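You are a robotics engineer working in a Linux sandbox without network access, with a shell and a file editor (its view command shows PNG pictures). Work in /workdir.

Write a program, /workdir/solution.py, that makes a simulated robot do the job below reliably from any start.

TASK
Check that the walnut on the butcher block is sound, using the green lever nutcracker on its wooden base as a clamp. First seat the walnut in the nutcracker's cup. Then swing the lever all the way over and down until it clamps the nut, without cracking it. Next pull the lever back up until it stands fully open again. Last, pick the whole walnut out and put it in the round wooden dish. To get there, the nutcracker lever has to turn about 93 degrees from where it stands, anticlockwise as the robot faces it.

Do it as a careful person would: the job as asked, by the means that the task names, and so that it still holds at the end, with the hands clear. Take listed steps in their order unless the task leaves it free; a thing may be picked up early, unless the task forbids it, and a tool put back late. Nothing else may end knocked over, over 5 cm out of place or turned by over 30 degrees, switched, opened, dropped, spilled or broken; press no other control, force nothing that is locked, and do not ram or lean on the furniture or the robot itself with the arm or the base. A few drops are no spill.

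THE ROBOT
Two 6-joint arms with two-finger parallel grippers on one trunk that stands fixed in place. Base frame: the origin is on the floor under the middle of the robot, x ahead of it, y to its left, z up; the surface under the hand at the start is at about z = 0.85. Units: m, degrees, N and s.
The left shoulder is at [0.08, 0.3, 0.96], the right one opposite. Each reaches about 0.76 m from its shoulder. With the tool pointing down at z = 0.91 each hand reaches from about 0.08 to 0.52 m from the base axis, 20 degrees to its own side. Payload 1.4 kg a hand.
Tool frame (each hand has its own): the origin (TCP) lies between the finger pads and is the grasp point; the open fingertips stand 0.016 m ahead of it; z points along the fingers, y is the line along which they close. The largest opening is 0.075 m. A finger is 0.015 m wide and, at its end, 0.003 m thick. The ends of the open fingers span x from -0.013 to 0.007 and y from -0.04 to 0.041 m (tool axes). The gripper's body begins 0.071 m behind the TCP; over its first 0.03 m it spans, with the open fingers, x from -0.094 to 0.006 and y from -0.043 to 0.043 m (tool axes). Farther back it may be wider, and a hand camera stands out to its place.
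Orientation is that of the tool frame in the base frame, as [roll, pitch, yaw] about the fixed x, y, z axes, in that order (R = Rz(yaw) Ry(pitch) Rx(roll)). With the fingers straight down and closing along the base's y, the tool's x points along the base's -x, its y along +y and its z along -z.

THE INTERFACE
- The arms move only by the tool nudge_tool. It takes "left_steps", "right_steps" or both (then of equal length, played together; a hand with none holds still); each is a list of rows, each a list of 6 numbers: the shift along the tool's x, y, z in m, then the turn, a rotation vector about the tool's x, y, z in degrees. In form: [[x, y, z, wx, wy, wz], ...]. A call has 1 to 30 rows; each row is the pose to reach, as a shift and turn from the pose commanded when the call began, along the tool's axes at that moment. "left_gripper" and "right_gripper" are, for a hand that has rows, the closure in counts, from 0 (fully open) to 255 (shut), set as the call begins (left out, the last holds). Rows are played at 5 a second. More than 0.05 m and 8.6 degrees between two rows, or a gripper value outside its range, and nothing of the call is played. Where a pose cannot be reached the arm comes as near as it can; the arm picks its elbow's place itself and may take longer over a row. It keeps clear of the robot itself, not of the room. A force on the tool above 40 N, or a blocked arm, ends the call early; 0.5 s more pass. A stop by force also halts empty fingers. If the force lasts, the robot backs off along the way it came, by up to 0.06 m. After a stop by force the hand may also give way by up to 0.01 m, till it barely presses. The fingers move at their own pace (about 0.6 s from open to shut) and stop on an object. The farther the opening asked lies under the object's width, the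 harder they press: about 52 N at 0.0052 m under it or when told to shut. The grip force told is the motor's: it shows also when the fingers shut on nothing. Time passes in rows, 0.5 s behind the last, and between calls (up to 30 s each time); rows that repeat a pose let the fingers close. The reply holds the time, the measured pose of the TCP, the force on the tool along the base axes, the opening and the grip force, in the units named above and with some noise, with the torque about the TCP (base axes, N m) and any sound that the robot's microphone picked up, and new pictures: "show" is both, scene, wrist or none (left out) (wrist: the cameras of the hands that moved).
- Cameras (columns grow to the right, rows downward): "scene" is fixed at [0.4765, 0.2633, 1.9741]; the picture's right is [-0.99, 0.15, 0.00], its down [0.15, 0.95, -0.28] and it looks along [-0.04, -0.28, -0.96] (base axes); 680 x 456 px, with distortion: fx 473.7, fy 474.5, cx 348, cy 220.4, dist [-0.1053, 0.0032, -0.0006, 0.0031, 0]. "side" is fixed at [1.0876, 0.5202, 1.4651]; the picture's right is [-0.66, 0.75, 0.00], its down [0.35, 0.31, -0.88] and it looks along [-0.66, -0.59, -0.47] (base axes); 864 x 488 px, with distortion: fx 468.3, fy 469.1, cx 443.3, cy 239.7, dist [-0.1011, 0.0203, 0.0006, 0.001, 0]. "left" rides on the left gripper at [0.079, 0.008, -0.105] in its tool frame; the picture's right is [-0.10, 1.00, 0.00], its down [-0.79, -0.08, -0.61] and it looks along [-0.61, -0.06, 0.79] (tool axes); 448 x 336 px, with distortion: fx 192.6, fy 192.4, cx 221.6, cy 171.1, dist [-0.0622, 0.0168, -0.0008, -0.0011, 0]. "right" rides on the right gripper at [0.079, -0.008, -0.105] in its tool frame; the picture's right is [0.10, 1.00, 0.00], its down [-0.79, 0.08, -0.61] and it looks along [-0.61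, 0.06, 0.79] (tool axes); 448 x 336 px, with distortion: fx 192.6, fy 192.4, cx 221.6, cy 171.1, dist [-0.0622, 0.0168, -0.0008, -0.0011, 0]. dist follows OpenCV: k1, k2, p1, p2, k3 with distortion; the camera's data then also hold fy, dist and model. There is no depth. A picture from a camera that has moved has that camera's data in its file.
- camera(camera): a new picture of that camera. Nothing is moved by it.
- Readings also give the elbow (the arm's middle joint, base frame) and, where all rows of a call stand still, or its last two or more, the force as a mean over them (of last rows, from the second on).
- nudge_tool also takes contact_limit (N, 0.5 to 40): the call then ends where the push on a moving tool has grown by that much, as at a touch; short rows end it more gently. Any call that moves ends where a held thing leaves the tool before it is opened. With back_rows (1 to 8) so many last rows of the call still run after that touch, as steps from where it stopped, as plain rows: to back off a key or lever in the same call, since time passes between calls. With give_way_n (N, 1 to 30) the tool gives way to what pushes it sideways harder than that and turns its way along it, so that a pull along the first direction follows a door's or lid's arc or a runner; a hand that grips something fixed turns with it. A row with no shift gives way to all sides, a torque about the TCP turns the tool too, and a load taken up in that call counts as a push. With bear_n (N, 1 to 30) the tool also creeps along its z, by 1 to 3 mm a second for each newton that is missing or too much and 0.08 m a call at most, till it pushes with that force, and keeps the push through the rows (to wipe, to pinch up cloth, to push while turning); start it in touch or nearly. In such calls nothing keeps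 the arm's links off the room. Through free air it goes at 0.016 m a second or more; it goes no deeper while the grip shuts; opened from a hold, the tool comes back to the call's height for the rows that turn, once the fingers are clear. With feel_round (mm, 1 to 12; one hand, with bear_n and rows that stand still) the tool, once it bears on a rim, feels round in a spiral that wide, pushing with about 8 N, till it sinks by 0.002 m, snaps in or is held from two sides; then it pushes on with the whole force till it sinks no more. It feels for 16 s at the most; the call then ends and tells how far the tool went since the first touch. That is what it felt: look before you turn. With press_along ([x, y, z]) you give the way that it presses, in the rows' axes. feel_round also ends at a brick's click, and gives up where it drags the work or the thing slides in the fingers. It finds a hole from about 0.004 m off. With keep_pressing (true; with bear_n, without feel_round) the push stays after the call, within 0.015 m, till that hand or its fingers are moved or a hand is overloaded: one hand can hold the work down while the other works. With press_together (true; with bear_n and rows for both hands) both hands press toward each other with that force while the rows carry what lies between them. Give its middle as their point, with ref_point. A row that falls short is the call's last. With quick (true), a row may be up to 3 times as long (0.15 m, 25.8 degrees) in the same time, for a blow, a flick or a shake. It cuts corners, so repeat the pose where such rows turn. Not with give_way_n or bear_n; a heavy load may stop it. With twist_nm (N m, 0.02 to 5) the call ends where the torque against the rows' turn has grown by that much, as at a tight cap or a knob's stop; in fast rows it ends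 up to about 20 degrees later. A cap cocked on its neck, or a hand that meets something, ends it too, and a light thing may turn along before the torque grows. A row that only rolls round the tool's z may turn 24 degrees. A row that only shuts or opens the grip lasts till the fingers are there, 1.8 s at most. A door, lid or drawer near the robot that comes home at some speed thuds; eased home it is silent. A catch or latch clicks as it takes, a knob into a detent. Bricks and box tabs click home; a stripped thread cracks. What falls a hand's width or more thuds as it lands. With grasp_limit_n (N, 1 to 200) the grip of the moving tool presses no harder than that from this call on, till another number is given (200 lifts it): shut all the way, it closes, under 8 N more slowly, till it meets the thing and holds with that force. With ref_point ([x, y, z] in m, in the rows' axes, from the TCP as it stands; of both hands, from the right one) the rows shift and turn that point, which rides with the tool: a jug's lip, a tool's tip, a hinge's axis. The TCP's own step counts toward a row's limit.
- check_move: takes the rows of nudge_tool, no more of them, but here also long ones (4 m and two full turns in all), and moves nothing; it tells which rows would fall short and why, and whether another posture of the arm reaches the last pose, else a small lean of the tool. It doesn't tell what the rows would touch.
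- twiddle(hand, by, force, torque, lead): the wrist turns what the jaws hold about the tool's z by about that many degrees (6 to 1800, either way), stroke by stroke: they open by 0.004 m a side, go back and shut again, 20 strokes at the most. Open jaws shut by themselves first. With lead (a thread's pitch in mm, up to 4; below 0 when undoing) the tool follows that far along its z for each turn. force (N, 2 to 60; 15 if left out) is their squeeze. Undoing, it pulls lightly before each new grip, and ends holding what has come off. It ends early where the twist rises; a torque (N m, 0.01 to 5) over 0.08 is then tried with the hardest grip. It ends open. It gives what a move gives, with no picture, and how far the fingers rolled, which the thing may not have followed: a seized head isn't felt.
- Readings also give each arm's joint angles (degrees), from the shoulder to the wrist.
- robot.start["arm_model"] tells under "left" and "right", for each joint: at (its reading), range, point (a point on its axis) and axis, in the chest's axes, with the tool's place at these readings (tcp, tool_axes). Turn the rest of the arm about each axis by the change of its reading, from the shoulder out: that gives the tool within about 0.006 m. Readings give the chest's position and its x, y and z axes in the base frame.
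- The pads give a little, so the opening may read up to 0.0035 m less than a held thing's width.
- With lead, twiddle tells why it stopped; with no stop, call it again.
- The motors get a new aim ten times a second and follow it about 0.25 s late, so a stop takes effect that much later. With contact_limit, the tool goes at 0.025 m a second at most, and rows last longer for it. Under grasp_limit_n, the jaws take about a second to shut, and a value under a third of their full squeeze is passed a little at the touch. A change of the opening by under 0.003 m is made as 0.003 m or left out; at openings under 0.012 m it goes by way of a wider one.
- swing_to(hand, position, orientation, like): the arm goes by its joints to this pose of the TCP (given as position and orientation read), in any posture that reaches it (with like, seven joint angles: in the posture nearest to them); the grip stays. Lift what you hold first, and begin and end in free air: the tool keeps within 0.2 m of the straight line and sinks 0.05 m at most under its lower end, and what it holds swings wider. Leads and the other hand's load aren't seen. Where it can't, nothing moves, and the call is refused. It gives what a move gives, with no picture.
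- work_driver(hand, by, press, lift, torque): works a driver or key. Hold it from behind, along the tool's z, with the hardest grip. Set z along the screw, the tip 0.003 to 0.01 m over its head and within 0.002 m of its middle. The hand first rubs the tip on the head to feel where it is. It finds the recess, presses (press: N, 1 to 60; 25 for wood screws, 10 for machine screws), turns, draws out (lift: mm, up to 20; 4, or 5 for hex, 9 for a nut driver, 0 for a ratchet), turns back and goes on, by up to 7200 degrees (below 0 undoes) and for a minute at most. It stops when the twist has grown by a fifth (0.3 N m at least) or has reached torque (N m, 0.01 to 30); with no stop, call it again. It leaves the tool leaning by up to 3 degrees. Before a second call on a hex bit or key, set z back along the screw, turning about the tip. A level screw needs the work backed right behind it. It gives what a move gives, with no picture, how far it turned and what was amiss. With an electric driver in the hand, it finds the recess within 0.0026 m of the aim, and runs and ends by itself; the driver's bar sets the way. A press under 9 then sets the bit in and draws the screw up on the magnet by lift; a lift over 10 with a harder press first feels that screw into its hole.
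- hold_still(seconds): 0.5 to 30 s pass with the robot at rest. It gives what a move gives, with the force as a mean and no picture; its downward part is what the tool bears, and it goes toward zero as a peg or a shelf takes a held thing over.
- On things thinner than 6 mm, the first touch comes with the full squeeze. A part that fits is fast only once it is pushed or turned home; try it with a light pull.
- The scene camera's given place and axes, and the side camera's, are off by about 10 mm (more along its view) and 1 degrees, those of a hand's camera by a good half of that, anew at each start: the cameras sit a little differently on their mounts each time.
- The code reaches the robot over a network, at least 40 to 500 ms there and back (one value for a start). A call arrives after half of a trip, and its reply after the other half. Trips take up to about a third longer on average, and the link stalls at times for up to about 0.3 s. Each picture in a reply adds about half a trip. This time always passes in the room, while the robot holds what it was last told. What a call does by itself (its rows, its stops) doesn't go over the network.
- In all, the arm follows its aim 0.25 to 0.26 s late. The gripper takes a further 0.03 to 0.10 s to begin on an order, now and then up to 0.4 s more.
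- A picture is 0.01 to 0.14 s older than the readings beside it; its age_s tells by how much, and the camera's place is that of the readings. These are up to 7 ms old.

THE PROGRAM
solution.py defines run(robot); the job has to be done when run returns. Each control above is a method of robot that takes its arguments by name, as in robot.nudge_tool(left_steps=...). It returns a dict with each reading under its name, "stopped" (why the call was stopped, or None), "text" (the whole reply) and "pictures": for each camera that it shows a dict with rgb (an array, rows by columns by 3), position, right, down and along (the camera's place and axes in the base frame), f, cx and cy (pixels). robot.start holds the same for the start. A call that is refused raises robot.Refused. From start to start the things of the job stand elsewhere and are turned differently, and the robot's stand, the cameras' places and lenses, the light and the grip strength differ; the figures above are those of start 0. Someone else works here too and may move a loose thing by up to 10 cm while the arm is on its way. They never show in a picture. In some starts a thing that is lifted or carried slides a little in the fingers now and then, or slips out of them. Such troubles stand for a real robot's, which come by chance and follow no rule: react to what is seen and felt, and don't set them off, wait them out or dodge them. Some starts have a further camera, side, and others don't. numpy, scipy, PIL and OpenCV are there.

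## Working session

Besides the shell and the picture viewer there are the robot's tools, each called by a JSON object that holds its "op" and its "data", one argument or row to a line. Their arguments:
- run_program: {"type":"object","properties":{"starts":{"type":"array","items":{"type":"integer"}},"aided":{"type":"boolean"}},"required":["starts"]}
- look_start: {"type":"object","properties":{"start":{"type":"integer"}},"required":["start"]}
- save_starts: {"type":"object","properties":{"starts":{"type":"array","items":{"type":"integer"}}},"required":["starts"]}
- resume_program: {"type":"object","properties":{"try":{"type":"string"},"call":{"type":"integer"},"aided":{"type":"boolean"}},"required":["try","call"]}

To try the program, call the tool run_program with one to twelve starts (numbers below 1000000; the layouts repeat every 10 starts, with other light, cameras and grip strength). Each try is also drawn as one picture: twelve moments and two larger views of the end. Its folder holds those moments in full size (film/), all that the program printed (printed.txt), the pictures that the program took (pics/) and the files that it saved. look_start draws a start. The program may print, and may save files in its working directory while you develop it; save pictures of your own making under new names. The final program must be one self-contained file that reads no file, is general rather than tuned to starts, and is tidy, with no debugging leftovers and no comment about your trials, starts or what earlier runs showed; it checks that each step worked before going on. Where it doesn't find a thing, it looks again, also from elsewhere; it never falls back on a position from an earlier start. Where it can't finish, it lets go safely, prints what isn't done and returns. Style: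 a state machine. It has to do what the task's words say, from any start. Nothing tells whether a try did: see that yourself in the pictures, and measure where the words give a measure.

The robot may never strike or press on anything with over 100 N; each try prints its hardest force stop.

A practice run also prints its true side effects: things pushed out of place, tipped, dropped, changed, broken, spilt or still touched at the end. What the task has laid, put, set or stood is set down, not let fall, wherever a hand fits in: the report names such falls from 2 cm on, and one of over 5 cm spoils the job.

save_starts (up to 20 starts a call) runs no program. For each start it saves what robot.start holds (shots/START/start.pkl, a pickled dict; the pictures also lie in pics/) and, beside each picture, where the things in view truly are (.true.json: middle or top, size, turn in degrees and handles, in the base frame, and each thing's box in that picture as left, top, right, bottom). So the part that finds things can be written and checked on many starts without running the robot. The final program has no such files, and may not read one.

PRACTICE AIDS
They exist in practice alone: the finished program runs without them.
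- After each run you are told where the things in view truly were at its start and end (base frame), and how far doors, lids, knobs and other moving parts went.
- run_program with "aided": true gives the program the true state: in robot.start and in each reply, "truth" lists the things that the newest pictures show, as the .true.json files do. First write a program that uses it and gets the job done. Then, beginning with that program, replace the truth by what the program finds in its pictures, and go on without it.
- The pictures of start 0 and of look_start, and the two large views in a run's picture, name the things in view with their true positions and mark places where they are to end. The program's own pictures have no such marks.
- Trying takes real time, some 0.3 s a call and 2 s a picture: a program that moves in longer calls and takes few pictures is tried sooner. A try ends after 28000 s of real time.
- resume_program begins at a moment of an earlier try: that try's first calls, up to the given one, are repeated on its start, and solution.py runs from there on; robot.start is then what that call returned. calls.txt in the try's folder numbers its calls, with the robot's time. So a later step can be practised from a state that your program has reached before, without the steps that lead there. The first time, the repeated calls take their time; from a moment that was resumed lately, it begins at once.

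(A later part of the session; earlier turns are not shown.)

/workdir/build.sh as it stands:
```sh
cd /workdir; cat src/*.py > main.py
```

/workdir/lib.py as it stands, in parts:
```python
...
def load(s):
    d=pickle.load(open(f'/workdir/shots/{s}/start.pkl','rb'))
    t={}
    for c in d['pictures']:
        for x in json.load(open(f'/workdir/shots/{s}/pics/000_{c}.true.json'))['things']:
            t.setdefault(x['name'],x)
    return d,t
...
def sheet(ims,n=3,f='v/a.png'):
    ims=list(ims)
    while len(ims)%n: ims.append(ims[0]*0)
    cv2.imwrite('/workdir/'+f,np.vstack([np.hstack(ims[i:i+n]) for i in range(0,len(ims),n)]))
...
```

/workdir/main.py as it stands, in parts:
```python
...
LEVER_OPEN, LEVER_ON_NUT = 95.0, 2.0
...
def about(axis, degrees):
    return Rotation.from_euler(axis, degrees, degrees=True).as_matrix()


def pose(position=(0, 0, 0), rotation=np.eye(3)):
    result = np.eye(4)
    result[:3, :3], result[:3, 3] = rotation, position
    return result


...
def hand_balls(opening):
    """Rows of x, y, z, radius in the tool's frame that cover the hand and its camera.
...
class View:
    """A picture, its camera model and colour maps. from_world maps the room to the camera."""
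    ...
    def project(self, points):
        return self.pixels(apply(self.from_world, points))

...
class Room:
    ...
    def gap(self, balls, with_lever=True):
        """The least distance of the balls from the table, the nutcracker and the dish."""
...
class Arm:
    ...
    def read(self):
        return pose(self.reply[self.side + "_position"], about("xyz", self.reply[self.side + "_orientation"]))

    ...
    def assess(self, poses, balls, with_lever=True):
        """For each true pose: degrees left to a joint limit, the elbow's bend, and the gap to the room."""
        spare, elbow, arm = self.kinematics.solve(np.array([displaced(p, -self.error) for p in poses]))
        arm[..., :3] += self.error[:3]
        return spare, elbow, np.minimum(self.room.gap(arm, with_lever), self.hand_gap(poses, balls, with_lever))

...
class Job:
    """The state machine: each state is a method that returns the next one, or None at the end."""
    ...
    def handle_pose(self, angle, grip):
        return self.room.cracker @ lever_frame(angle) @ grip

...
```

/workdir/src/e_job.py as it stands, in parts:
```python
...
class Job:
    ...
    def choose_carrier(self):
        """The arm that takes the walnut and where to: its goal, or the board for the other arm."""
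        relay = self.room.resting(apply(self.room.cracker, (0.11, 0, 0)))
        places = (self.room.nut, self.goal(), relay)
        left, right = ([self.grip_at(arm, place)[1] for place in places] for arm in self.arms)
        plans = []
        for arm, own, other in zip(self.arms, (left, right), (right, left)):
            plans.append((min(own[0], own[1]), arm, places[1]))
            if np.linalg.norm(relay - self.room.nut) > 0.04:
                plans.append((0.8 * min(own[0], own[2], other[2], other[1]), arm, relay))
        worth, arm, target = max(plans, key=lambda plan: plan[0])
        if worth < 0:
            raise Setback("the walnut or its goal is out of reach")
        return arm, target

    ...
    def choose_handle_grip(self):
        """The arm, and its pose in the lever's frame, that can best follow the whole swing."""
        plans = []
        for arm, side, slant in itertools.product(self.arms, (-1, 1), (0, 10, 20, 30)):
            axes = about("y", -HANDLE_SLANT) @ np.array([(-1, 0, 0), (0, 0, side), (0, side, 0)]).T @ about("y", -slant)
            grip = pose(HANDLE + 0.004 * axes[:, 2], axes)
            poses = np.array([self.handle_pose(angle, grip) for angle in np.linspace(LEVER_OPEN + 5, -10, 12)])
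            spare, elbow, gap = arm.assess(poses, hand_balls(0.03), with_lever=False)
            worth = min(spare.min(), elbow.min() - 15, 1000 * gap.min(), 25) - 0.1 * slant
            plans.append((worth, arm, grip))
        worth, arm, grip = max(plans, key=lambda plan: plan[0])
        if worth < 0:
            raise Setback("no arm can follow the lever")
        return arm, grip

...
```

```bash
cd /workdir; cut -c1-200 runs/006_start22/trace.txt | head -90
```

```text
prepare call 0 t=0.0 nut None true [0.403, 0.256, 0.865] lever 95.0
survey call 6 t=7.8 nut None true [0.403, 0.256, 0.865] lever 95.0
decide call 8 t=7.8 nut [0.403  0.256  0.8645] true [0.403, 0.256, 0.865] lever 95.0
pick call 8 t=7.8 nut [0.403  0.256  0.8645] true [0.403, 0.256, 0.865] lever 95.0
   look 10 left fit 180 0.83 err [ 1.  12.4 -4.1  0.8  3.4  0.7] sd [2.1 4.8 4.7 0.9 1.1 1. ]
   look 13 left fit 131 0.81 err [-0.9  7.7 -2.5 -0.8  3.1  0.3] sd [5.9 3.7 4.3 0.6 0.6 1.1]
   look 15 left fit 128 0.80 err [-1.   7.4 -2.4 -0.9  3.2  0.3] sd [5.2 2.8 3.9 0.6 0.6 1. ]
   settle 19 calls 4 miss [-0.  -0.3  0.9 -0.  -0.1  0. ] lead [2.8 0.4 1.9] F [-2.8, 0.1, -0.7] op 0.0598 nut [0.403, 0.256, 0.865]
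   settle 21 calls 1 miss [ 0.1 -0.4  1.2 -0.  -0.3 -0.1] lead [-1.8 -0.3 -3.7] F [-1.2, -0.3, 0.7] op 0.0598 nut [0.403, 0.256, 0.865]
   settle 24 calls 1 miss [-0.3 -0.3 -1.8  0.   0.2 -0. ] lead [ 0.9 -0.9  4.5] F [3.0, -1.7, -0.5] op 0.0353 nut [0.402, 0.252, 0.896]
place call 24 t=33.8 nut None true [0.402, 0.252, 0.896] lever 95.0
   look 26 left fit 104 0.70 err [-1.3 21.1 -7.1 -0.4  3.2 -0.6] sd [1.3 2.2 1.4 0.7 0.7 0.7]
   look 28 left fit 103 0.62 err [-0.9 19.2 -7.4 -0.5  3.2 -0.7] sd [0.9 1.3 0.9 0.5 0.6 0.5]
   settle 33 calls 5 miss [ 0.1  0.2 -0.1 -0.1 -0.2  0.1] lead [ 2.2 -1.2  7.2] F [-1.6, 0.9, -1.1] op 0.0353 nut [0.541, -0.038, 0.908]
   settle 37 calls 3 miss [-0.3  0.9 -0.7 -0.  -0.   0. ] lead [ 1.2 -0.1  6.8] F [2.7, -2.0, -0.1] op 0.0353 nut [0.541, -0.039, 0.893]
   look 40 left fit 98 0.53 err [-1.  19.3 -8.2 -0.4  3.3 -0.7] sd [0.8 1.1 0.8 0.5 0.5 0.5]
survey call 40 t=55.5 nut [ 0.539  -0.023   0.8855] true [0.539, -0.023, 0.886] lever 95.0
decide call 43 t=60.4 nut [ 0.539  -0.023   0.8855] true [0.539, -0.023, 0.886] lever 95.0
take_handle call 43 t=60.4 nut [ 0.539  -0.023   0.8855] true [0.539, -0.023, 0.886] lever 95.0
   SETBACK no arm can follow the lever
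recover call 43 t=60.4 nut [ 0.539  -0.023   0.8855] true [0.539, -0.023, 0.886] lever 95.0
survey call 43 t=60.4 nut [ 0.539  -0.023   0.8855] true [0.539, -0.023, 0.886] lever 95.0
decide call 45 t=60.4 nut [ 0.539  -0.023   0.8855] true [0.539, -0.023, 0.886] lever 95.0
take_handle call 45 t=60.4 nut [ 0.539  -0.023   0.8855] true [0.539, -0.023, 0.886] lever 95.0
   SETBACK no arm can follow the lever
recover call 45 t=60.4 nut [ 0.539  -0.023   0.8855] true [0.539, -0.023, 0.886] lever 95.0
survey call 45 t=60.4 nut [ 0.539  -0.023   0.8855] true [0.539, -0.023, 0.886] lever 95.0
decide call 47 t=60.4 nut [ 0.539  -0.023   0.8855] true [0.539, -0.023, 0.886] lever 95.0
take_handle call 47 t=60.4 nut [ 0.539  -0.023   0.8855] true [0.539, -0.023, 0.886] lever 95.0
   SETBACK no arm can follow the lever
recover call 47 t=60.4 nut [ 0.539  -0.023   0.8855] true [0.539, -0.023, 0.886] lever 95.0
survey call 47 t=60.4 nut [ 0.539  -0.023   0.8855] true [0.539, -0.023, 0.886] lever 95.0
decide call 49 t=60.4 nut [ 0.539  -0.023   0.8855] true [0.539, -0.023, 0.886] lever 95.0
take_handle call 49 t=60.4 nut [ 0.539  -0.023   0.8855] true [0.539, -0.023, 0.886] lever 95.0
   SETBACK no arm can follow the lever
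recover call 49 t=60.4 nut [ 0.539  -0.023   0.8855] true [0.539, -0.023, 0.886] lever 95.0
survey call 49 t=60.4 nut [ 0.539  -0.023   0.8855] true [0.539, -0.023, 0.886] lever 95.0
decide call 51 t=60.4 nut [ 0.539  -0.023   0.8855] true [0.539, -0.023, 0.886] lever 95.0
take_handle call 51 t=60.4 nut [ 0.539  -0.023   0.8855] true [0.539, -0.023, 0.886] lever 95.0
   SETBACK no arm can follow the lever
recover call 51 t=60.4 nut [ 0.539  -0.023   0.8855] true [0.539, -0.023, 0.886] lever 95.0
survey call 51 t=60.4 nut [ 0.539  -0.023   0.8855] true [0.539, -0.023, 0.886] lever 95.0
decide call 53 t=60.4 nut [ 0.539  -0.023   0.8855] true [0.539, -0.023, 0.886] lever 95.0
take_handle call 53 t=60.4 nut [ 0.539  -0.023   0.8855] true [0.539, -0.023, 0.886] lever 95.0
   SETBACK no arm can follow the lever
recover call 53 t=60.4 nut [ 0.539  -0.023   0.8855] true [0.539, -0.023, 0.886] lever 95.0
survey call 53 t=60.4 nut [ 0.539  -0.023   0.8855] true [0.539, -0.023, 0.886] lever 95.0
decide call 55 t=60.4 nut [ 0.539  -0.023   0.8855] true [0.539, -0.023, 0.886] lever 95.0
take_handle call 55 t=60.4 nut [ 0.539  -0.023   0.8855] true [0.539, -0.023, 0.886] lever 95.0
   SETBACK no arm can follow the lever
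recover call 55 t=60.4 nut [ 0.539  -0.023   0.8855] true [0.539, -0.023, 0.886] lever 95.0
survey call 55 t=60.4 nut [ 0.539  -0.023   0.8855] true [0.539, -0.023, 0.886] lever 95.0
decide call 57 t=60.4 nut [ 0.539  -0.023   0.8855] true [0.539, -0.023, 0.886] lever 95.0
take_handle call 57 t=60.4 nut [ 0.539  -0.023   0.8855] true [0.539, -0.023, 0.886] lever 95.0
   SETBACK no arm can follow the lever
recover call 57 t=60.4 nut [ 0.539  -0.023   0.8855] true [0.539, -0.023, 0.886] lever 95.0
survey call 57 t=60.4 nut [ 0.539  -0.023   0.8855] true [0.539, -0.023, 0.886] lever 95.0
decide call 59 t=60.4 nut [ 0.539  -0.023   0.8855] true [0.539, -0.023, 0.886] lever 95.0
take_handle call 59 t=60.4 nut [ 0.539  -0.023   0.8855] true [0.539, -0.023, 0.886] lever 95.0
   SETBACK no arm can follow the lever
recover call 59 t=60.4 nut [ 0.539  -0.023   0.8855] true [0.539, -0.023, 0.886] lever 95.0
survey call 59 t=60.4 nut [ 0.539  -0.023   0.8855] true [0.539, -0.023, 0.886] lever 95.0
decide call 61 t=60.4 nut [ 0.539  -0.023   0.8855] true [0.539, -0.023, 0.886] lever 95.0
take_handle call 61 t=60.4 nut [ 0.539  -0.023   0.8855] true [0.539, -0.023, 0.886] lever 95.0
   SETBACK no arm can follow the lever
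recover call 61 t=60.4 nut [ 0.539  -0.023   0.8855] true [0.539, -0.023, 0.886] lever 95.0
survey call 61 t=60.4 nut [ 0.539  -0.023   0.8855] true [0.539, -0.023, 0.886] lever 95.0
decide call 63 t=60.4 nut [ 0.539  -0.023   0.8855] true [0.539, -0.023, 0.886] lever 95.0
take_handle call 63 t=60.4 nut [ 0.539  -0.023   0.8855] true [0.539, -0.023, 0.886] lever 95.0
   SETBACK no arm can follow the lever
give_up call 63 t=60.4 nut [ 0.539  -0.023   0.8855] true [0.539, -0.023, 0.886] lever 95.0
```

```bash
cd /workdir && cat > t9.py <<'E'
from lib import *
import main as m,time
np.set_printoptions(precision=0,suppress=True,linewidth=200)
class F: pass
st,T=load(0);rb=F();rb.start=st;j=m.Job(rb);room=j.room;room.dish=np.array([.6,-.3,.86])
A=[100,95,70,40,10,2,-5,-10,-14]
for cy in(-.03,-.13):
  room.cracker=m.pose((.54,cy,.85),m.about('z',90))
  for arm in j.arms:
    for slant in(-20,0,15,30):
      for dip in (0,15):
        side=-1
        axes = m.about("y", -m.HANDLE_SLANT) @ np.array([(-1, 0, 0), (0, 0, side), (0, side, 0)]).T @ m.about("y", -slant)@m.about('x',dip)
        grip = m.pose(m.HANDLE + 0.004 * axes[:, 2], axes)
        P=np.array([j.handle_pose(a,grip) for a in A]);s,e,g=arm.assess(P,m.hand_balls(.03),False)
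        print(cy,arm.side,slant,dip,'z',P[5,:3,2].round(2).tolist(),'spare',s,'elbow',e,'gap',g*1000)
E
python3 t9.py
```

```text
-0.03 left -20 0 z [0.94, -0.34, -0.05] spare [-1. -1. 54. 65. 29. 14.  3. -1. -1.] elbow [ 26.  27.  64. 110. 134. 135. 135. 133. 132.] gap [179. 187. 190. 175.  68.  34.   4. -15. -32.]
-0.03 left -20 15 z [0.91, -0.37, 0.2] spare [-1. -1. 72. 54.  0. -1. -1. -1. -1.] elbow [ 25.  25.  79. 118. 134. 134. 134. 136. 138.] gap [186. 190. 188. 156.  53.   4. -38. -64. -80.]
-0.03 left 0 0 z [1.0, -0.0, 0.0] spare [33. 35. 44. 47. 16.  6. -1. -1. -1.] elbow [ 43.  54.  90. 121. 138. 139. 138. 137. 136.] gap [143. 144. 144. 139.  62.  31.   4. -11. -28.]
-0.03 left 0 15 z [0.97, -0.04, 0.26] spare [51. 53. 58. 26. -1. -1. -1. -1. -1.] elbow [ 55.  65.  99. 127. 138. 140. 142. 144. 145.] gap [145. 146. 143. 120.  31.  -6. -35. -52. -63.]
-0.03 left 15 0 z [0.97, 0.26, 0.04] spare [40. 40. 31. 21.  7.  2. -1. -1. -1.] elbow [ 64.  71.  98. 123. 136. 136. 136. 135. 133.] gap [109. 110. 110. 108.  57.  28.   3. -10. -26.]
-0.03 left 15 15 z [0.93, 0.21, 0.29] spare [54. 50. 29.  3. -1. -1. -1. -1. -1.] elbow [ 74.  80. 106. 128. 139. 141. 141. 140. 138.] gap [113. 113. 110.  96.  11. -17. -39. -55. -69.]
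-0.03 left 30 0 z [0.87, 0.49, 0.08] spare [19. 15.  0. -1. -1. -1.  2.  5.  8.] elbow [ 70.  75.  96. 118. 129. 129. 129. 129. 128.] gap [ 81.  81.  81.  79.  44.  25.   1. -11. -23.]
-0.03 left 30 15 z [0.84, 0.44, 0.33] spare [29. 24.  3. -1. -1. -1. -1. -1. -1.] elbow [ 82.  87. 106. 126. 140. 139. 136. 132. 128.] gap [ 87.  87.  83.  68. -12. -32. -51. -66. -78.]
-0.03 right -20 0 z [0.94, -0.34, -0.05] spare [73. 68. 45. -1. -1. -1. -1. -1. -1.] elbow [93. 88. 59. 25.  2.  2.  4.  2.  2.] gap [190. 190. 190. 149.  68.  34.   4. -15. -30.]
-0.03 right -20 15 z [0.91, -0.37, 0.2] spare [55. 50. 27. -1. -1. -1. -1. -1. -1.] elbow [81. 76. 41.  2. 31. 30. 33. 34. 29.] gap [190. 190. 188. 156.  37.  -7. -41. -64. -85.]
-0.03 right 0 0 z [1.0, -0.0, 0.0] spare [61. 59. 45. 35. 31. 30. 30. 25. 21.] elbow [114. 111.  92.  70.  48.  42.  38.  35.  33.] gap [143. 144. 144. 139.  62.  31.   4. -11. -28.]
-0.03 right 0 15 z [0.97, -0.04, 0.26] spare [43. 40. 28. 25. 12. -1. -1. -1. -1.] elbow [105. 101.  85.  61.  14.   6.   2.   3.   2.] gap [145. 146. 143. 120.  15. -20. -50. -72. -89.]
-0.03 right 15 0 z [0.97, 0.26, 0.04] spare [30. 30. 33. 36. 40. 35. 29. 26. 23.] elbow [123. 120. 105.  86.  70.  67.  65.  64.  63.] gap [109. 110. 110. 108.  57.  28.   3. -10. -26.]
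-0.03 right 15 15 z [0.93, 0.21, 0.29] spare [36. 33. 20. 16. 19. 20. 17. 13. 11.] elbow [115. 112.  95.  74.  57.  54.  52.  52.  52.] gap [113. 113. 110.  96.   5. -24. -49. -67. -81.]
-0.03 right 30 0 z [0.87, 0.49, 0.08] spare [-1. -1.  6. 17. 28. 31. 29. 26. 23.] elbow [124. 122. 109.  94.  83.  81.  79.  79.  78.] gap [ 81.  81.  81.  79.  51.  25.   1. -11. -23.]
-0.03 right 30 15 z [0.84, 0.44, 0.33] spare [-1. -1. -1.  1. 10. 12. 14. 15. 16.] elbow [116. 113.  97.  81.  71.  70.  70.  70.  71.] gap [ 87.  87.  83.  73.  -7. -29. -47. -60. -70.]
-0.13 left -20 0 z [0.94, -0.34, -0.05] spare [-1. -1. -1. 67. 31. 18.  7.  0. -1.] elbow [ 26.  26.  23.  96. 126. 129. 128. 126. 125.] gap [162. 168. 190. 175.  68.  34.   4. -15. -33.]
-0.13 left -20 15 z [0.91, -0.37, 0.2] spare [-1. -1. 49. 56.  5. -1. -1. -1. -1.] elbow [ 25.  25.  51. 107. 127. 126. 125. 125. 124.] gap [168. 174. 188. 156.  53.   4. -39. -68. -91.]
-0.13 left 0 0 z [1.0, -0.0, 0.0] spare [-1. -1. 36. 46. 21. 13.  6.  2. -1.] elbow [  2.   2.  62. 105. 127. 128. 128. 126. 125.] gap [143. 144. 144. 139.  62.  31.   4. -11. -28.]
-0.13 left 0 15 z [0.97, -0.04, 0.26] spare [-1. -1. 54. 29. -1. -1. -1. -1. -1.] elbow [  2.   2.  77. 114. 127. 127. 126. 125. 123.] gap [145. 146. 143. 120.  30. -10. -44. -67. -85.]
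-0.13 left 15 0 z [0.97, 0.26, 0.04] spare [-1. -1. 34. 23. 12. 10.  8.  8.  7.] elbow [ 27.  32.  70. 105. 121. 123. 122. 121. 120.] gap [109. 110. 110. 108.  57.  28.   3. -10. -26.]
-0.13 left 15 15 z [0.93, 0.21, 0.29] spare [-1. 35. 35.  6. -1. -1. -1. -1. -1.] elbow [ 20.  37.  83. 111. 122. 123. 121. 119. 116.] gap [113. 113. 110.  96.   4. -27. -53. -72. -87.]
-0.13 left 30 0 z [0.87, 0.49, 0.08] spare [-1. -1.  9. -1. -1.  2. 11. 17. 12.] elbow [ 29.  25.  64.  95. 111. 112. 113. 113. 112.] gap [ 81.  78.  81.  79.  34.  21.   1. -11. -23.]
-0.13 left 30 15 z [0.84, 0.44, 0.33] spare [35. 40. 10. -1. -1. -1. -1. -1. -1.] elbow [ 37.  49.  81. 104. 119. 117. 114. 110. 106.] gap [ 87.  87.  83.  63. -31. -54. -74. -88. -97.]
-0.13 right -20 0 z [0.94, -0.34, -0.05] spare [76. 76. 55. 31. 17. 15. 15. 15. 14.] elbow [99. 96. 82. 67. 60. 59. 57. 54. 51.] gap [190. 190. 190. 175.  68.  34.   4. -15. -40.]
-0.13 right -20 15 z [0.91, -0.37, 0.2] spare [68. 62. 36. 16. 13. -1. -1. -1. -1.] elbow [91. 89. 76. 69. 49. 36. 14. 15. 22.] gap [ 190.  190.  188.  156.   25.  -27.  -69.  -94. -114.]
-0.13 right 0 0 z [1.0, -0.0, 0.0] spare [54. 56. 57. 43. 37. 36. 30. 25. 21.] elbow [121. 119. 109.  97.  88.  85.  83.  82.  81.] gap [143. 144. 144. 139.  62.  31.   4. -11. -28.]
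-0.13 right 0 15 z [0.97, -0.04, 0.26] spare [58. 54. 38. 28. 10.  7.  5.  3.  2.] elbow [114. 112. 104.  93.  79.  76.  74.  72.  71.] gap [145. 146. 143. 120.  19. -19. -52. -75. -93.]
-0.13 right 15 0 z [0.97, 0.26, 0.04] spare [32. 32. 32. 28. 26. 25. 24. 23. 22.] elbow [131. 129. 120. 109. 100.  98.  97.  96.  95.] gap [109. 110. 110. 108.  57.  28.   3. -10. -26.]
-0.13 right 15 15 z [0.93, 0.21, 0.29] spare [39. 36. 21.  7.  2.  2.  1.  1.  0.] elbow [125. 123. 115. 102.  92.  90.  89.  88.  88.] gap [113. 113. 110.  96.   8. -22. -47. -65. -79.]
-0.13 right 30 0 z [0.87, 0.49, 0.08] spare [ 1.  1.  4.  9. 15. 17. 18. 19. 20.] elbow [134. 132. 125. 115. 108. 107. 106. 105. 105.] gap [ 81.  81.  81.  79.  51.  25.   1. -11. -23.]
-0.13 right 30 15 z [0.84, 0.44, 0.33] spare [ 5.  3. -1. -1. -1. -1. -1. -1. -1.] elbow [129. 127. 118. 107. 100.  99.  98.  98.  98.] gap [ 87.  87.  83.  75.  -5. -27. -46. -60. -70.]
```

```bash
cd /workdir && python3 - <<'E'
s=open('src/e_job.py').read()
s=s.replace('''            poses = np.array([self.handle_pose(angle, grip) for angle in np.linspace(LEVER_OPEN + 5, -10, 12)])
''','''            poses = np.array([self.handle_pose(angle, grip) for angle in angles])
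''').replace('''        plans = []
        for arm, side, slant in itertools.product(self.arms, (-1, 1), (0, 10, 20, 30)):''','''        plans, angles = [], np.arange(LEVER_ON_NUT - 14, LEVER_OPEN + 8, 7)
        for arm, side, slant in itertools.product(self.arms, (-1, 1), (0, 6, 12, 18)):''')
s=s.replace("1000 * gap.min(), 25) - 0.1 * slant","1000 * gap[angles >= LEVER_ON_NUT].min(), 20) + 0.1 * min(elbow.min(), 60) - 0.1 * slant")
open('src/e_job.py','w').write(s)
E
sh build.sh
```

```text
(no output)
```

{"op": "run_program", "data": {
  "starts": [25,26,27,31],
  "aided": true
}}

```text
start 25: the program ran to its end; ended at 244 s after 141 calls; force stops 0; side effects: none; picture: runs/007_start25/film.png
truly, at the start (base frame, m): walnut middle [0.394, 0.204, 0.865], turned -13.0 degrees; nutcracker cup top [0.54, -0.08, 0.871], turned 90.0 degrees; nutcracker lever middle [0.54, -0.143, 1.043], turned to 95.0 degrees (shut -9.0, open 95.0); nut dish middle [0.533, -0.305, 0.866], turned 48.0 degrees; lever nutcracker middle [0.54, 0.0, 0.883], turned 90.0 degrees; butter churn middle [0.82, 0.27, 0.938], turned -90.0 degrees; churn crank middle [0.82, 0.247, 0.971], turned to -0.0 degrees (shut 0.0, open 360.0)
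truly, at the end (base frame, m): walnut middle [0.532, -0.293, 0.869], turned -52.0 degrees; nutcracker cup top [0.54, -0.08, 0.871], turned 90.0 degrees; nutcracker lever middle [0.54, -0.143, 1.043], turned to 95.0 degrees (shut -9.0, open 95.0); nut dish middle [0.533, -0.305, 0.866], turned 48.0 degrees; flour crock middle [0.49, -0.747, 0.995], turned 180.0 degrees; crock lid middle [0.49, -0.747, 1.174], turned 180.0 degrees
truly, parts that move: nutcracker lever turns from -9 (shut) to 95 (open) degrees: 95 at the start, 4.3 to 95 on the way, 95 at the end; churn crank turns from 0 (shut) to 360 (open) degrees: -0 at the start, -0 to -0 on the way, -0 at the end; coffee mill crank turns from 0 (shut) to 360 (open) degrees: 0 at the start, 0 to 0 on the way, 0 at the end
Done: the walnut was clamped, the lever stands open and the walnut lies in the dish.

start 26: the program ran to its end; ended at 283 s after 153 calls; force stops 0; side effects: none; picture: runs/007_start26/film.png
truly, at the start (base frame, m): walnut middle [0.455, 0.208, 0.865], turned 104.0 degrees; nutcracker cup top [0.54, -0.03, 0.871], turned 90.0 degrees; nutcracker lever middle [0.54, -0.093, 1.043], turned to 95.0 degrees (shut -9.0, open 95.0); nut dish middle [0.551, -0.242, 0.866], turned 138.0 degrees; lever nutcracker middle [0.54, 0.05, 0.883], turned 90.0 degrees; tin cup middle [0.797, -0.37, 0.892], turned -180.0 degrees; flour crock middle [0.49, -0.697, 0.995], turned 180.0 degrees; butter churn middle [0.82, 0.32, 0.938], turned -90.0 degrees; churn crank middle [0.82, 0.297, 0.971], turned to -0.0 degrees (shut 0.0, open 360.0)
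truly, at the end (base frame, m): walnut middle [0.549, -0.246, 0.869], turned 75.0 degrees; nutcracker cup top [0.541, -0.03, 0.871], turned 91.0 degrees; nutcracker lever middle [0.542, -0.093, 1.043], turned to 95.0 degrees (shut -9.0, open 95.0); nut dish middle [0.551, -0.242, 0.866], turned 138.0 degrees; flour crock middle [0.49, -0.697, 0.995], turned 180.0 degrees; crock lid middle [0.49, -0.697, 1.174], turned 180.0 degrees
truly, parts that move: nutcracker lever turns from -9 (shut) to 95 (open) degrees: 95 at the start, 2.5 to 95 on the way, 95 at the end; churn crank turns from 0 (shut) to 360 (open) degrees: -0 at the start, -0 to -0 on the way, -0 at the end; coffee mill crank turns from 0 (shut) to 360 (open) degrees: 0 at the start, 0 to 0 on the way, 0 at the end
Done: the walnut was clamped, the lever stands open and the walnut lies in the dish.

start 27: the program ran to its end; ended at 235 s after 148 calls; force stops 0; side effects: none; picture: runs/007_start27/film.png
truly, at the start (base frame, m): walnut middle [0.395, 0.267, 0.865], turned 8.0 degrees; nutcracker cup top [0.54, -0.03, 0.871], turned 90.0 degrees; nutcracker lever middle [0.54, -0.093, 1.043], turned to 95.0 degrees (shut -9.0, open 95.0); nut dish middle [0.474, -0.263, 0.866], turned 130.0 degrees; lever nutcracker middle [0.54, 0.05, 0.883], turned 90.0 degrees; flour crock middle [0.49, -0.697, 0.995], turned 180.0 degrees
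truly, at the end (base frame, m): walnut middle [0.467, -0.267, 0.87], turned -34.0 degrees; nutcracker cup top [0.541, -0.029, 0.871], turned 89.0 degrees; nutcracker lever middle [0.54, -0.092, 1.043], turned to 95.0 degrees (shut -9.0, open 95.0); nut dish middle [0.474, -0.263, 0.866], turned 130.0 degrees; flour crock middle [0.49, -0.697, 0.995], turned 180.0 degrees; crock lid middle [0.49, -0.697, 1.174], turned 180.0 degrees
truly, parts that move: nutcracker lever turns from -9 (shut) to 95 (open) degrees: 95 at the start, 2.4 to 95 on the way, 95 at the end; churn crank turns from 0 (shut) to 360 (open) degrees: -0 at the start, -0 to -0 on the way, -0 at the end; coffee mill crank turns from 0 (shut) to 360 (open) degrees: 0 at the start, 0 to 0 on the way, 0 at the end
Done: the walnut was clamped, the lever stands open and the walnut lies in the dish.

start 31: the program ran to its end; ended at 228 s after 162 calls; force stops 0; side effects: none; picture: runs/007_start31/film.png
truly, at the start (base frame, m): walnut middle [0.526, 0.168, 0.865], turned -16.0 degrees; nutcracker cup top [0.54, -0.13, 0.871], turned 90.0 degrees; nutcracker lever middle [0.54, -0.193, 1.043], turned to 95.0 degrees (shut -9.0, open 95.0); nut dish middle [0.622, -0.347, 0.866], turned 114.0 degrees; lever nutcracker middle [0.54, -0.05, 0.883], turned 90.0 degrees; tin cup middle [0.797, -0.47, 0.892], turned -180.0 degrees; butter churn middle [0.82, 0.22, 0.938], turned -90.0 degrees; churn crank middle [0.82, 0.197, 0.971], turned to -0.0 degrees (shut 0.0, open 360.0)
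truly, at the end (base frame, m): walnut middle [0.604, -0.346, 0.87], turned -105.0 degrees; nutcracker cup top [0.545, -0.13, 0.871], turned 86.0 degrees; nutcracker lever middle [0.541, -0.193, 1.043], turned to 95.0 degrees (shut -9.0, open 95.0); nut dish middle [0.622, -0.347, 0.866], turned 114.0 degrees
truly, parts that move: nutcracker lever turns from -9 (shut) to 95 (open) degrees: 95 at the start, 2.1 to 95 on the way, 95 at the end; churn crank turns from 0 (shut) to 360 (open) degrees: -0 at the start, -0 to -0 on the way, -0 at the end; coffee mill crank turns from 0 (shut) to 360 (open) degrees: 0 at the start, 0 to 0 on the way, 0 at the end
Done: the walnut was clamped, the lever stands open and the walnut lies in the dish.
```

```bash
cd /workdir; cut -c1-200 runs/007_start26/trace.txt | head -90
```

```text
prepare call 0 t=0.0 nut None true [0.455, 0.208, 0.865] lever 95.0
survey call 6 t=9.3 nut None true [0.455, 0.208, 0.865] lever 95.0
decide call 8 t=9.3 nut [0.455  0.208  0.8645] true [0.455, 0.208, 0.865] lever 95.0
pick call 8 t=9.3 nut [0.455  0.208  0.8645] true [0.455, 0.208, 0.865] lever 95.0
   look 10 left fit 204 0.87 err [ 0.6 -8.   8.5  0.4 -4.1  0.3] sd [1.9 5.4 3.8 0.9 1.  0.9]
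   look 13 left fit 125 0.78 err [ 0.3 -3.   5.9  1.3 -4.4 -0.6] sd [3.9 2.2 4.4 0.7 1.2 0.8]
   look 15 left fit 126 0.78 err [ 0.9 -2.2  6.4  1.4 -4.4 -0.3] sd [3.4 1.9 4.  0.7 1.  0.7]
   settle 21 calls 6 miss [ 1.5  0.1  2.2 -0.  -0.4  0. ] lead [ 2.8 -1.2  6.2] F [-0.5, 0.2, -2.0] op 0.0601 nut [0.455, 0.208, 0.865]
   settle 23 calls 1 miss [ 0.8  0.1  1.8 -0.  -0.1  0. ] lead [-1.1 -0.3 -4.4] F [-0.5, 0.0, 1.2] op 0.0601 nut [0.455, 0.208, 0.865]
   settle 26 calls 1 miss [ 0.4 -0.3  0.4 -0.  -0.1 -0.1] lead [ 2.9 -1.4  7.8] F [0.1, 1.0, -2.1] op 0.0337 nut [0.455, 0.208, 0.894]
place call 26 t=43.2 nut None true [0.455, 0.208, 0.894] lever 95.0
   look 28 left fit 112 0.69 err [-3.5  2.9  4.3 -1.2 -5.4 -0.7] sd [1.2 1.7 1.4 0.7 0.6 0.7]
   look 30 left fit 122 0.69 err [-4.5 -0.5  3.2 -1.6 -5.4 -0.8] sd [0.8 1.1 0.9 0.5 0.6 0.5]
   settle 36 calls 6 miss [-0.5 -0.8  3.7 -0.2 -0.1 -0.1] lead [-1.6 -1.6  8. ] F [-0.9, 0.9, -2.5] op 0.0337 nut [0.542, -0.036, 0.908]
   settle 41 calls 4 miss [ 0.5  0.  -1.8 -0.  -0.1  0.1] lead [ 0.3 -1.5  2. ] F [5.0, -3.3, 1.7] op 0.0337 nut [0.541, -0.036, 0.897]
   settle 44 calls 1 miss [-1.6 -0.1 -2.2  0.1  0.2 -0. ] lead [-0.3 -0.3  3.2] F [-5.2, 2.5, -2.0] op 0.0475 nut [0.544, -0.039, 0.888]
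   look 45 left fit 123 0.75 err [-5.5 -1.5  3.2 -1.7 -5.4 -0.9] sd [0.8 0.9 0.8 0.5 0.5 0.5]
survey call 45 t=73.1 nut [ 0.544  -0.039   0.8855] true [0.544, -0.039, 0.888] lever 95.0
decide call 48 t=78.5 nut [ 0.544  -0.039   0.8855] true [0.544, -0.039, 0.888] lever 95.0
take_handle call 48 t=78.5 nut [ 0.544  -0.039   0.8855] true [0.544, -0.039, 0.888] lever 95.0
   look 50 right fit 90 0.61 err [ 2.   0.2 -2.1 -1.5 -0.4 -0.8] sd [3.7 5.1 5.6 0.9 1.2 1.4]
   look 53 right fit 291 0.80 err [ 1.4 -1.2  1.1 -1.  -0.4 -1.5] sd [1.6 1.2 1.8 0.3 0.6 0.5]
   settle 55 calls 1 miss [-0.3  0.6  1.3  0.   0.2  0.2] lead [ 1.8  0.5 -3.9] F [-1.6, 1.1, 2.2] op 0.0749 nut [0.544, -0.039, 0.888]
   settle 57 calls 1 miss [-0.8 -1.1  1.6  0.2 -0.1  0.2] lead [ 3.7  2.  -0.8] F [-2.8, -1.2, -0.7] op 0.0749 nut [0.544, -0.039, 0.888]
clamp call 58 t=103.7 nut [ 0.544  -0.039   0.8855] true [0.544, -0.039, 0.888] lever 94.8
   lean cmd -6.0 is 4.1 [-2.6, -4.3, 3.8] 0.0215 [56.2, 69.7, 0.0, 62.4, -48.6, 135.1, -87.8]
reopen call 68 t=124.2 nut [ 0.544  -0.039   0.8855] true [0.544, -0.038, 0.886] lever 2.5
   lean cmd 99.0 is 95.8 [4.6, 5.4, 2.3] 0.0234 [28.4, 7.0, 0.0, 120.7, -51.1, 117.2, 8.8]
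survey call 77 t=144.7 nut [ 0.544  -0.039   0.8855] true [0.544, -0.037, 0.887] lever 95.0
decide call 80 t=148.8 nut [ 0.544  -0.037   0.8855] true [0.544, -0.037, 0.887] lever 95.0
pick call 80 t=148.8 nut [ 0.544  -0.037   0.8855] true [0.544, -0.037, 0.887] lever 95.0
   look 82 left fit 194 0.91 err [ 1.3 -4.4  4.  -0.4 -5.  -0.6] sd [1.7 4.  3.5 0.8 1.  0.7]
   look 85 left fit 126 0.74 err [-4.4 -1.   3.  -0.1 -5.2 -0.1] sd [1.  1.3 1.  0.6 0.5 0.7]
   look 87 left fit 128 0.66 err [-3.6 -1.1  3.8 -0.3 -5.3  0.1] sd [0.7 0.9 0.7 0.5 0.4 0.5]
   settle 93 calls 6 miss [ 0.8  0.1  2.3 -0.2 -0.3  0.1] lead [-1.4  0.4  2.2] F [1.7, -1.2, -0.4] op 0.0505 nut [0.544, -0.037, 0.887]
   settle 95 calls 1 miss [-0.2  0.4 -0.5  0.2  0.3  0.1] lead [-0.9  1.1 -9.3] F [-0.3, -0.1, 1.6] op 0.0505 nut [0.544, -0.037, 0.887]
   settle 98 calls 1 miss [-0.6  0.1  1.3 -0.2 -0.  -0.1] lead [-0.7 -0.3 11.1] F [3.7, -1.6, -1.4] op 0.0333 nut [0.539, -0.037, 0.915]
place call 98 t=183.4 nut None true [0.539, -0.037, 0.915] lever 95.0
   look 100 left fit 269 0.81 err [-3.7 -8.2  6.5  0.5 -4.6 -0.7] sd [0.9 1.5 0.8 0.4 0.4 0.4]
   settle 102 calls 1 miss [ 0.8 -0.6  2.2 -0.1 -0.3  0.2] lead [ 2.8  0.7 10.9] F [3.2, -1.5, -0.7] op 0.0333 nut [0.535, 0.084, 0.913]
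   look 103 left fit 277 0.79 err [-3.4 -7.   6.6  0.7 -4.6 -0.6] sd [0.8 1.1 0.7 0.4 0.4 0.4]
   settle 106 calls 3 miss [ 0.9  0.2  0.   0.   0.2 -0.2] lead [1.6 0.9 3.1] F [1.8, -0.2, 0.6] op 0.0333 nut [0.536, 0.084, 0.901]
   settle 108 calls 1 miss [-0.6  0.1  0.7  0.1 -0.1 -0. ] lead [-0.7  0.7 -7.6] F [0.7, -0.3, 1.1] op 0.0333 nut [0.537, 0.083, 0.885]
   settle 112 calls 2 miss [-0.1  0.  -1.4  0.   0.1  0. ] lead [ 0.7 -0.6  9.4] F [1.6, -0.1, -1.4] op 0.0472 nut [0.544, 0.089, 0.881]
   look 113 left fit 266 0.79 err [-2.9 -6.   6.5  0.7 -4.6 -0.3] sd [0.8 1.1 0.7 0.4 0.4 0.4]
survey call 113 t=207.1 nut [0.544  0.089  0.8812] true [0.544, 0.089, 0.881] lever 95.0
decide call 116 t=211.8 nut [0.544  0.089  0.8812] true [0.544, 0.089, 0.881] lever 95.0
pick call 116 t=211.8 nut [0.544  0.089  0.8812] true [0.544, 0.089, 0.881] lever 95.0
   look 118 right fit 98 0.67 err [ 1.5 -1.7 -0.1 -1.4 -0.1 -0.8] sd [3.9 4.1 5.  0.7 1.1 1.1]
   look 121 right fit 143 0.94 err [-0.2 -3.4 -3.8 -0.7 -0.8 -1. ] sd [1.4 0.8 1.  0.5 0.6 0.8]
   look 123 right fit 149 0.95 err [-0.3 -3.3 -3.9 -0.7 -0.8 -0.9] sd [1.  0.7 0.8 0.4 0.5 0.6]
   settle 128 calls 5 miss [ 0.1 -0.3  1.1  0.2 -0.2  0.1] lead [0.2 0.8 1.9] F [3.2, 3.2, 1.1] op 0.0601 nut [0.544, 0.089, 0.881]
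   settle 130 calls 1 miss [ 0.6  0.3  1.2  0.1 -0.1  0.1] lead [ 0.8  0.5 -0.8] F [3.2, 3.4, 1.6] op 0.0601 nut [0.544, 0.089, 0.881]
   settle 133 calls 1 miss [ 0.1 -0.1  0.   0.1 -0.2  0. ] lead [2.2 0.7 8.6] F [-1.1, -0.9, -1.6] op 0.0333 nut [0.543, 0.09, 0.91]
place call 133 t=245.3 nut None true [0.543, 0.09, 0.91] lever 95.0
   look 136 right fit 109 0.54 err [ 0.5  1.6 -0.2 -1.2 -0.2 -0.3] sd [3.6 1.9 2.5 0.7 0.5 1.1]
   look 138 right fit 61 0.44 err [ 0.5  1.6 -0.2 -1.2 -0.2 -0.3] sd [4.  2.6 3.  0.8 0.6 1.1]
   settle 143 calls 5 miss [-0.1  0.6  1.  -0.1  0.2 -0.1] lead [ 1.7 -0.1  5.1] F [5.0, 1.8, 0.1] op 0.0333 nut [0.548, -0.243, 0.888]
   settle 145 calls 1 miss [ 0.7 -0.2 -0.8  0.  -0.  -0.1] lead [ 1.  -0.5 -4.5] F [-4.5, -0.8, -0.6] op 0.0333 nut [0.547, -0.243, 0.875]
   settle 149 calls 2 miss [-0.1  0.2 -0.8  0.   0.   0. ] lead [ 1.4 -0.7  6.7] F [1.9, 0.3, -0.7] op 0.0472 nut [0.549, -0.246, 0.869]
   look 150 right fit 59 0.39 err [ 0.5  1.6 -0.2 -1.2 -0.2 -0.3] sd [4.4 3.1 3.5 0.8 0.7 1.2]
survey call 150 t=277.6 nut [ 0.549  -0.246   0.8725] true [0.549, -0.246, 0.869] lever 95.0
decide call 153 t=281.6 nut [ 0.549  -0.246   0.8725] true [0.549, -0.246, 0.869] lever 95.0
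finish call 153 t=281.6 nut [ 0.549  -0.246   0.8725] true [0.549, -0.246, 0.869] lever 95.0
```

```bash
cd /workdir && cat > data.py <<'E'
import pickle,glob,numpy as np,main as m
from lib import load
def allviews(pat='*',kind=None):
    for f in sorted(glob.glob(f'/workdir/runs/{pat}/log.pkl')):
        L=pickle.load(open(f,'rb'))
        if not isinstance(L,dict): continue
        for v in L['views']:
            if kind is None or v['kind']==kind:
                v['run']=f.split('/')[-2];yield v
def startviews(rng=range(20)):
    for s in rng:
        st,T=load(s)
        for c in('scene','side'):
            if c in st['pictures']:
                p=st['pictures'][c];yield dict(kind='scene',cam=c,run='shot%d'%s,n=0,state='start',pic=p,truth=T,from_world=m.View(p).from_world,covers=[])
E
cat > t10.py <<'E'
from data import *
from lib import sheet
import cv2
ims=[];seen=set()
for v in list(allviews('*','scene'))+list(startviews()):
    if 'walnut' not in v['truth']: continue
    c=v['truth']['walnut']['centre'];key=(v['run'].split('_')[-1],v['cam'],tuple(np.round(c,2)))
    if key in seen or v['cam']!='scene': continue
    seen.add(key)
    w=m.View(v['pic']);u=w.project(np.array(c))
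    im=cv2.getRectSubPix(np.ascontiguousarray(v['pic']['rgb'][...,::-1]),(56,56),tuple(map(float,u)));im=cv2.resize(im,None,fx=3,fy=3,interpolation=cv2.INTER_CUBIC)
    cv2.putText(im,'%s %d'%(v['run'].split('_')[-1],v['n']),(2,12),0,.4,(255,255,255),1);ims.append(im)
print(len(ims));sheet(ims[:64],8)
E
python3 t10.py; grep -n "lean\|^[a-z]" runs/007_start31/trace.txt | cut -c1-150
```

```text
52
1:prepare call 0 t=0.0 nut None true [0.526, 0.168, 0.865] lever 95.0
2:survey call 6 t=6.7 nut None true [0.526, 0.168, 0.865] lever 95.0
3:decide call 8 t=6.7 nut [0.526  0.168  0.8645] true [0.526, 0.168, 0.865] lever 95.0
4:pick call 8 t=6.7 nut [0.526  0.168  0.8645] true [0.526, 0.168, 0.865] lever 95.0
11:place call 26 t=32.9 nut None true [0.525, 0.165, 0.896] lever 95.0
18:survey call 46 t=56.4 nut [ 0.544  -0.138   0.8855] true [0.544, -0.138, 0.887] lever 95.0
19:decide call 49 t=60.9 nut [ 0.544  -0.138   0.8855] true [0.544, -0.138, 0.887] lever 95.0
20:take_handle call 49 t=60.9 nut [ 0.544  -0.138   0.8855] true [0.544, -0.138, 0.887] lever 95.0
25:clamp call 59 t=79.8 nut [ 0.544  -0.138   0.8855] true [0.544, -0.138, 0.887] lever 94.1
26:   lean cmd -8.0 is 1.4 [-4.6, -4.8, 4.7] 0.0207 [52.9, 62.9, 0.0, 80.6, -70.1, 146.7, -93.7]
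27:reopen call 70 t=97.0 nut [ 0.544  -0.138   0.8855] true [0.547, -0.136, 0.886] lever 2.1
28:   lean cmd 101.0 is 96.9 [6.2, 5.4, 3.1] 0.0234 [11.8, -5.5, 0.0, 121.6, -31.7, 99.0, 14.7]
29:survey call 80 t=115.0 nut [ 0.544  -0.138   0.8855] true [0.548, -0.138, 0.887] lever 95.0
30:decide call 83 t=118.2 nut [ 0.548  -0.138   0.8855] true [0.548, -0.138, 0.887] lever 95.0
31:pick call 83 t=118.2 nut [ 0.548  -0.138   0.8855] true [0.548, -0.138, 0.887] lever 95.0
38:place call 98 t=141.0 nut None true [0.551, -0.137, 0.915] lever 95.0
46:survey call 119 t=163.1 nut [ 0.54   -0.017   0.8812] true [0.54, -0.017, 0.882] lever 95.0
47:decide call 122 t=167.2 nut [ 0.54   -0.017   0.8812] true [0.54, -0.017, 0.882] lever 95.0
48:pick call 122 t=167.2 nut [ 0.54   -0.017   0.8812] true [0.54, -0.017, 0.882] lever 95.0
56:place call 141 t=194.7 nut None true [0.539, -0.015, 0.915] lever 95.0
63:survey call 159 t=224.6 nut [ 0.604  -0.346   0.8725] true [0.604, -0.346, 0.87] lever 95.0
64:decide call 162 t=227.8 nut [ 0.604  -0.346   0.8725] true [0.604, -0.346, 0.87] lever 95.0
65:finish call 162 t=227.8 nut [ 0.604  -0.346   0.8725] true [0.604, -0.346, 0.87] lever 95.0
```

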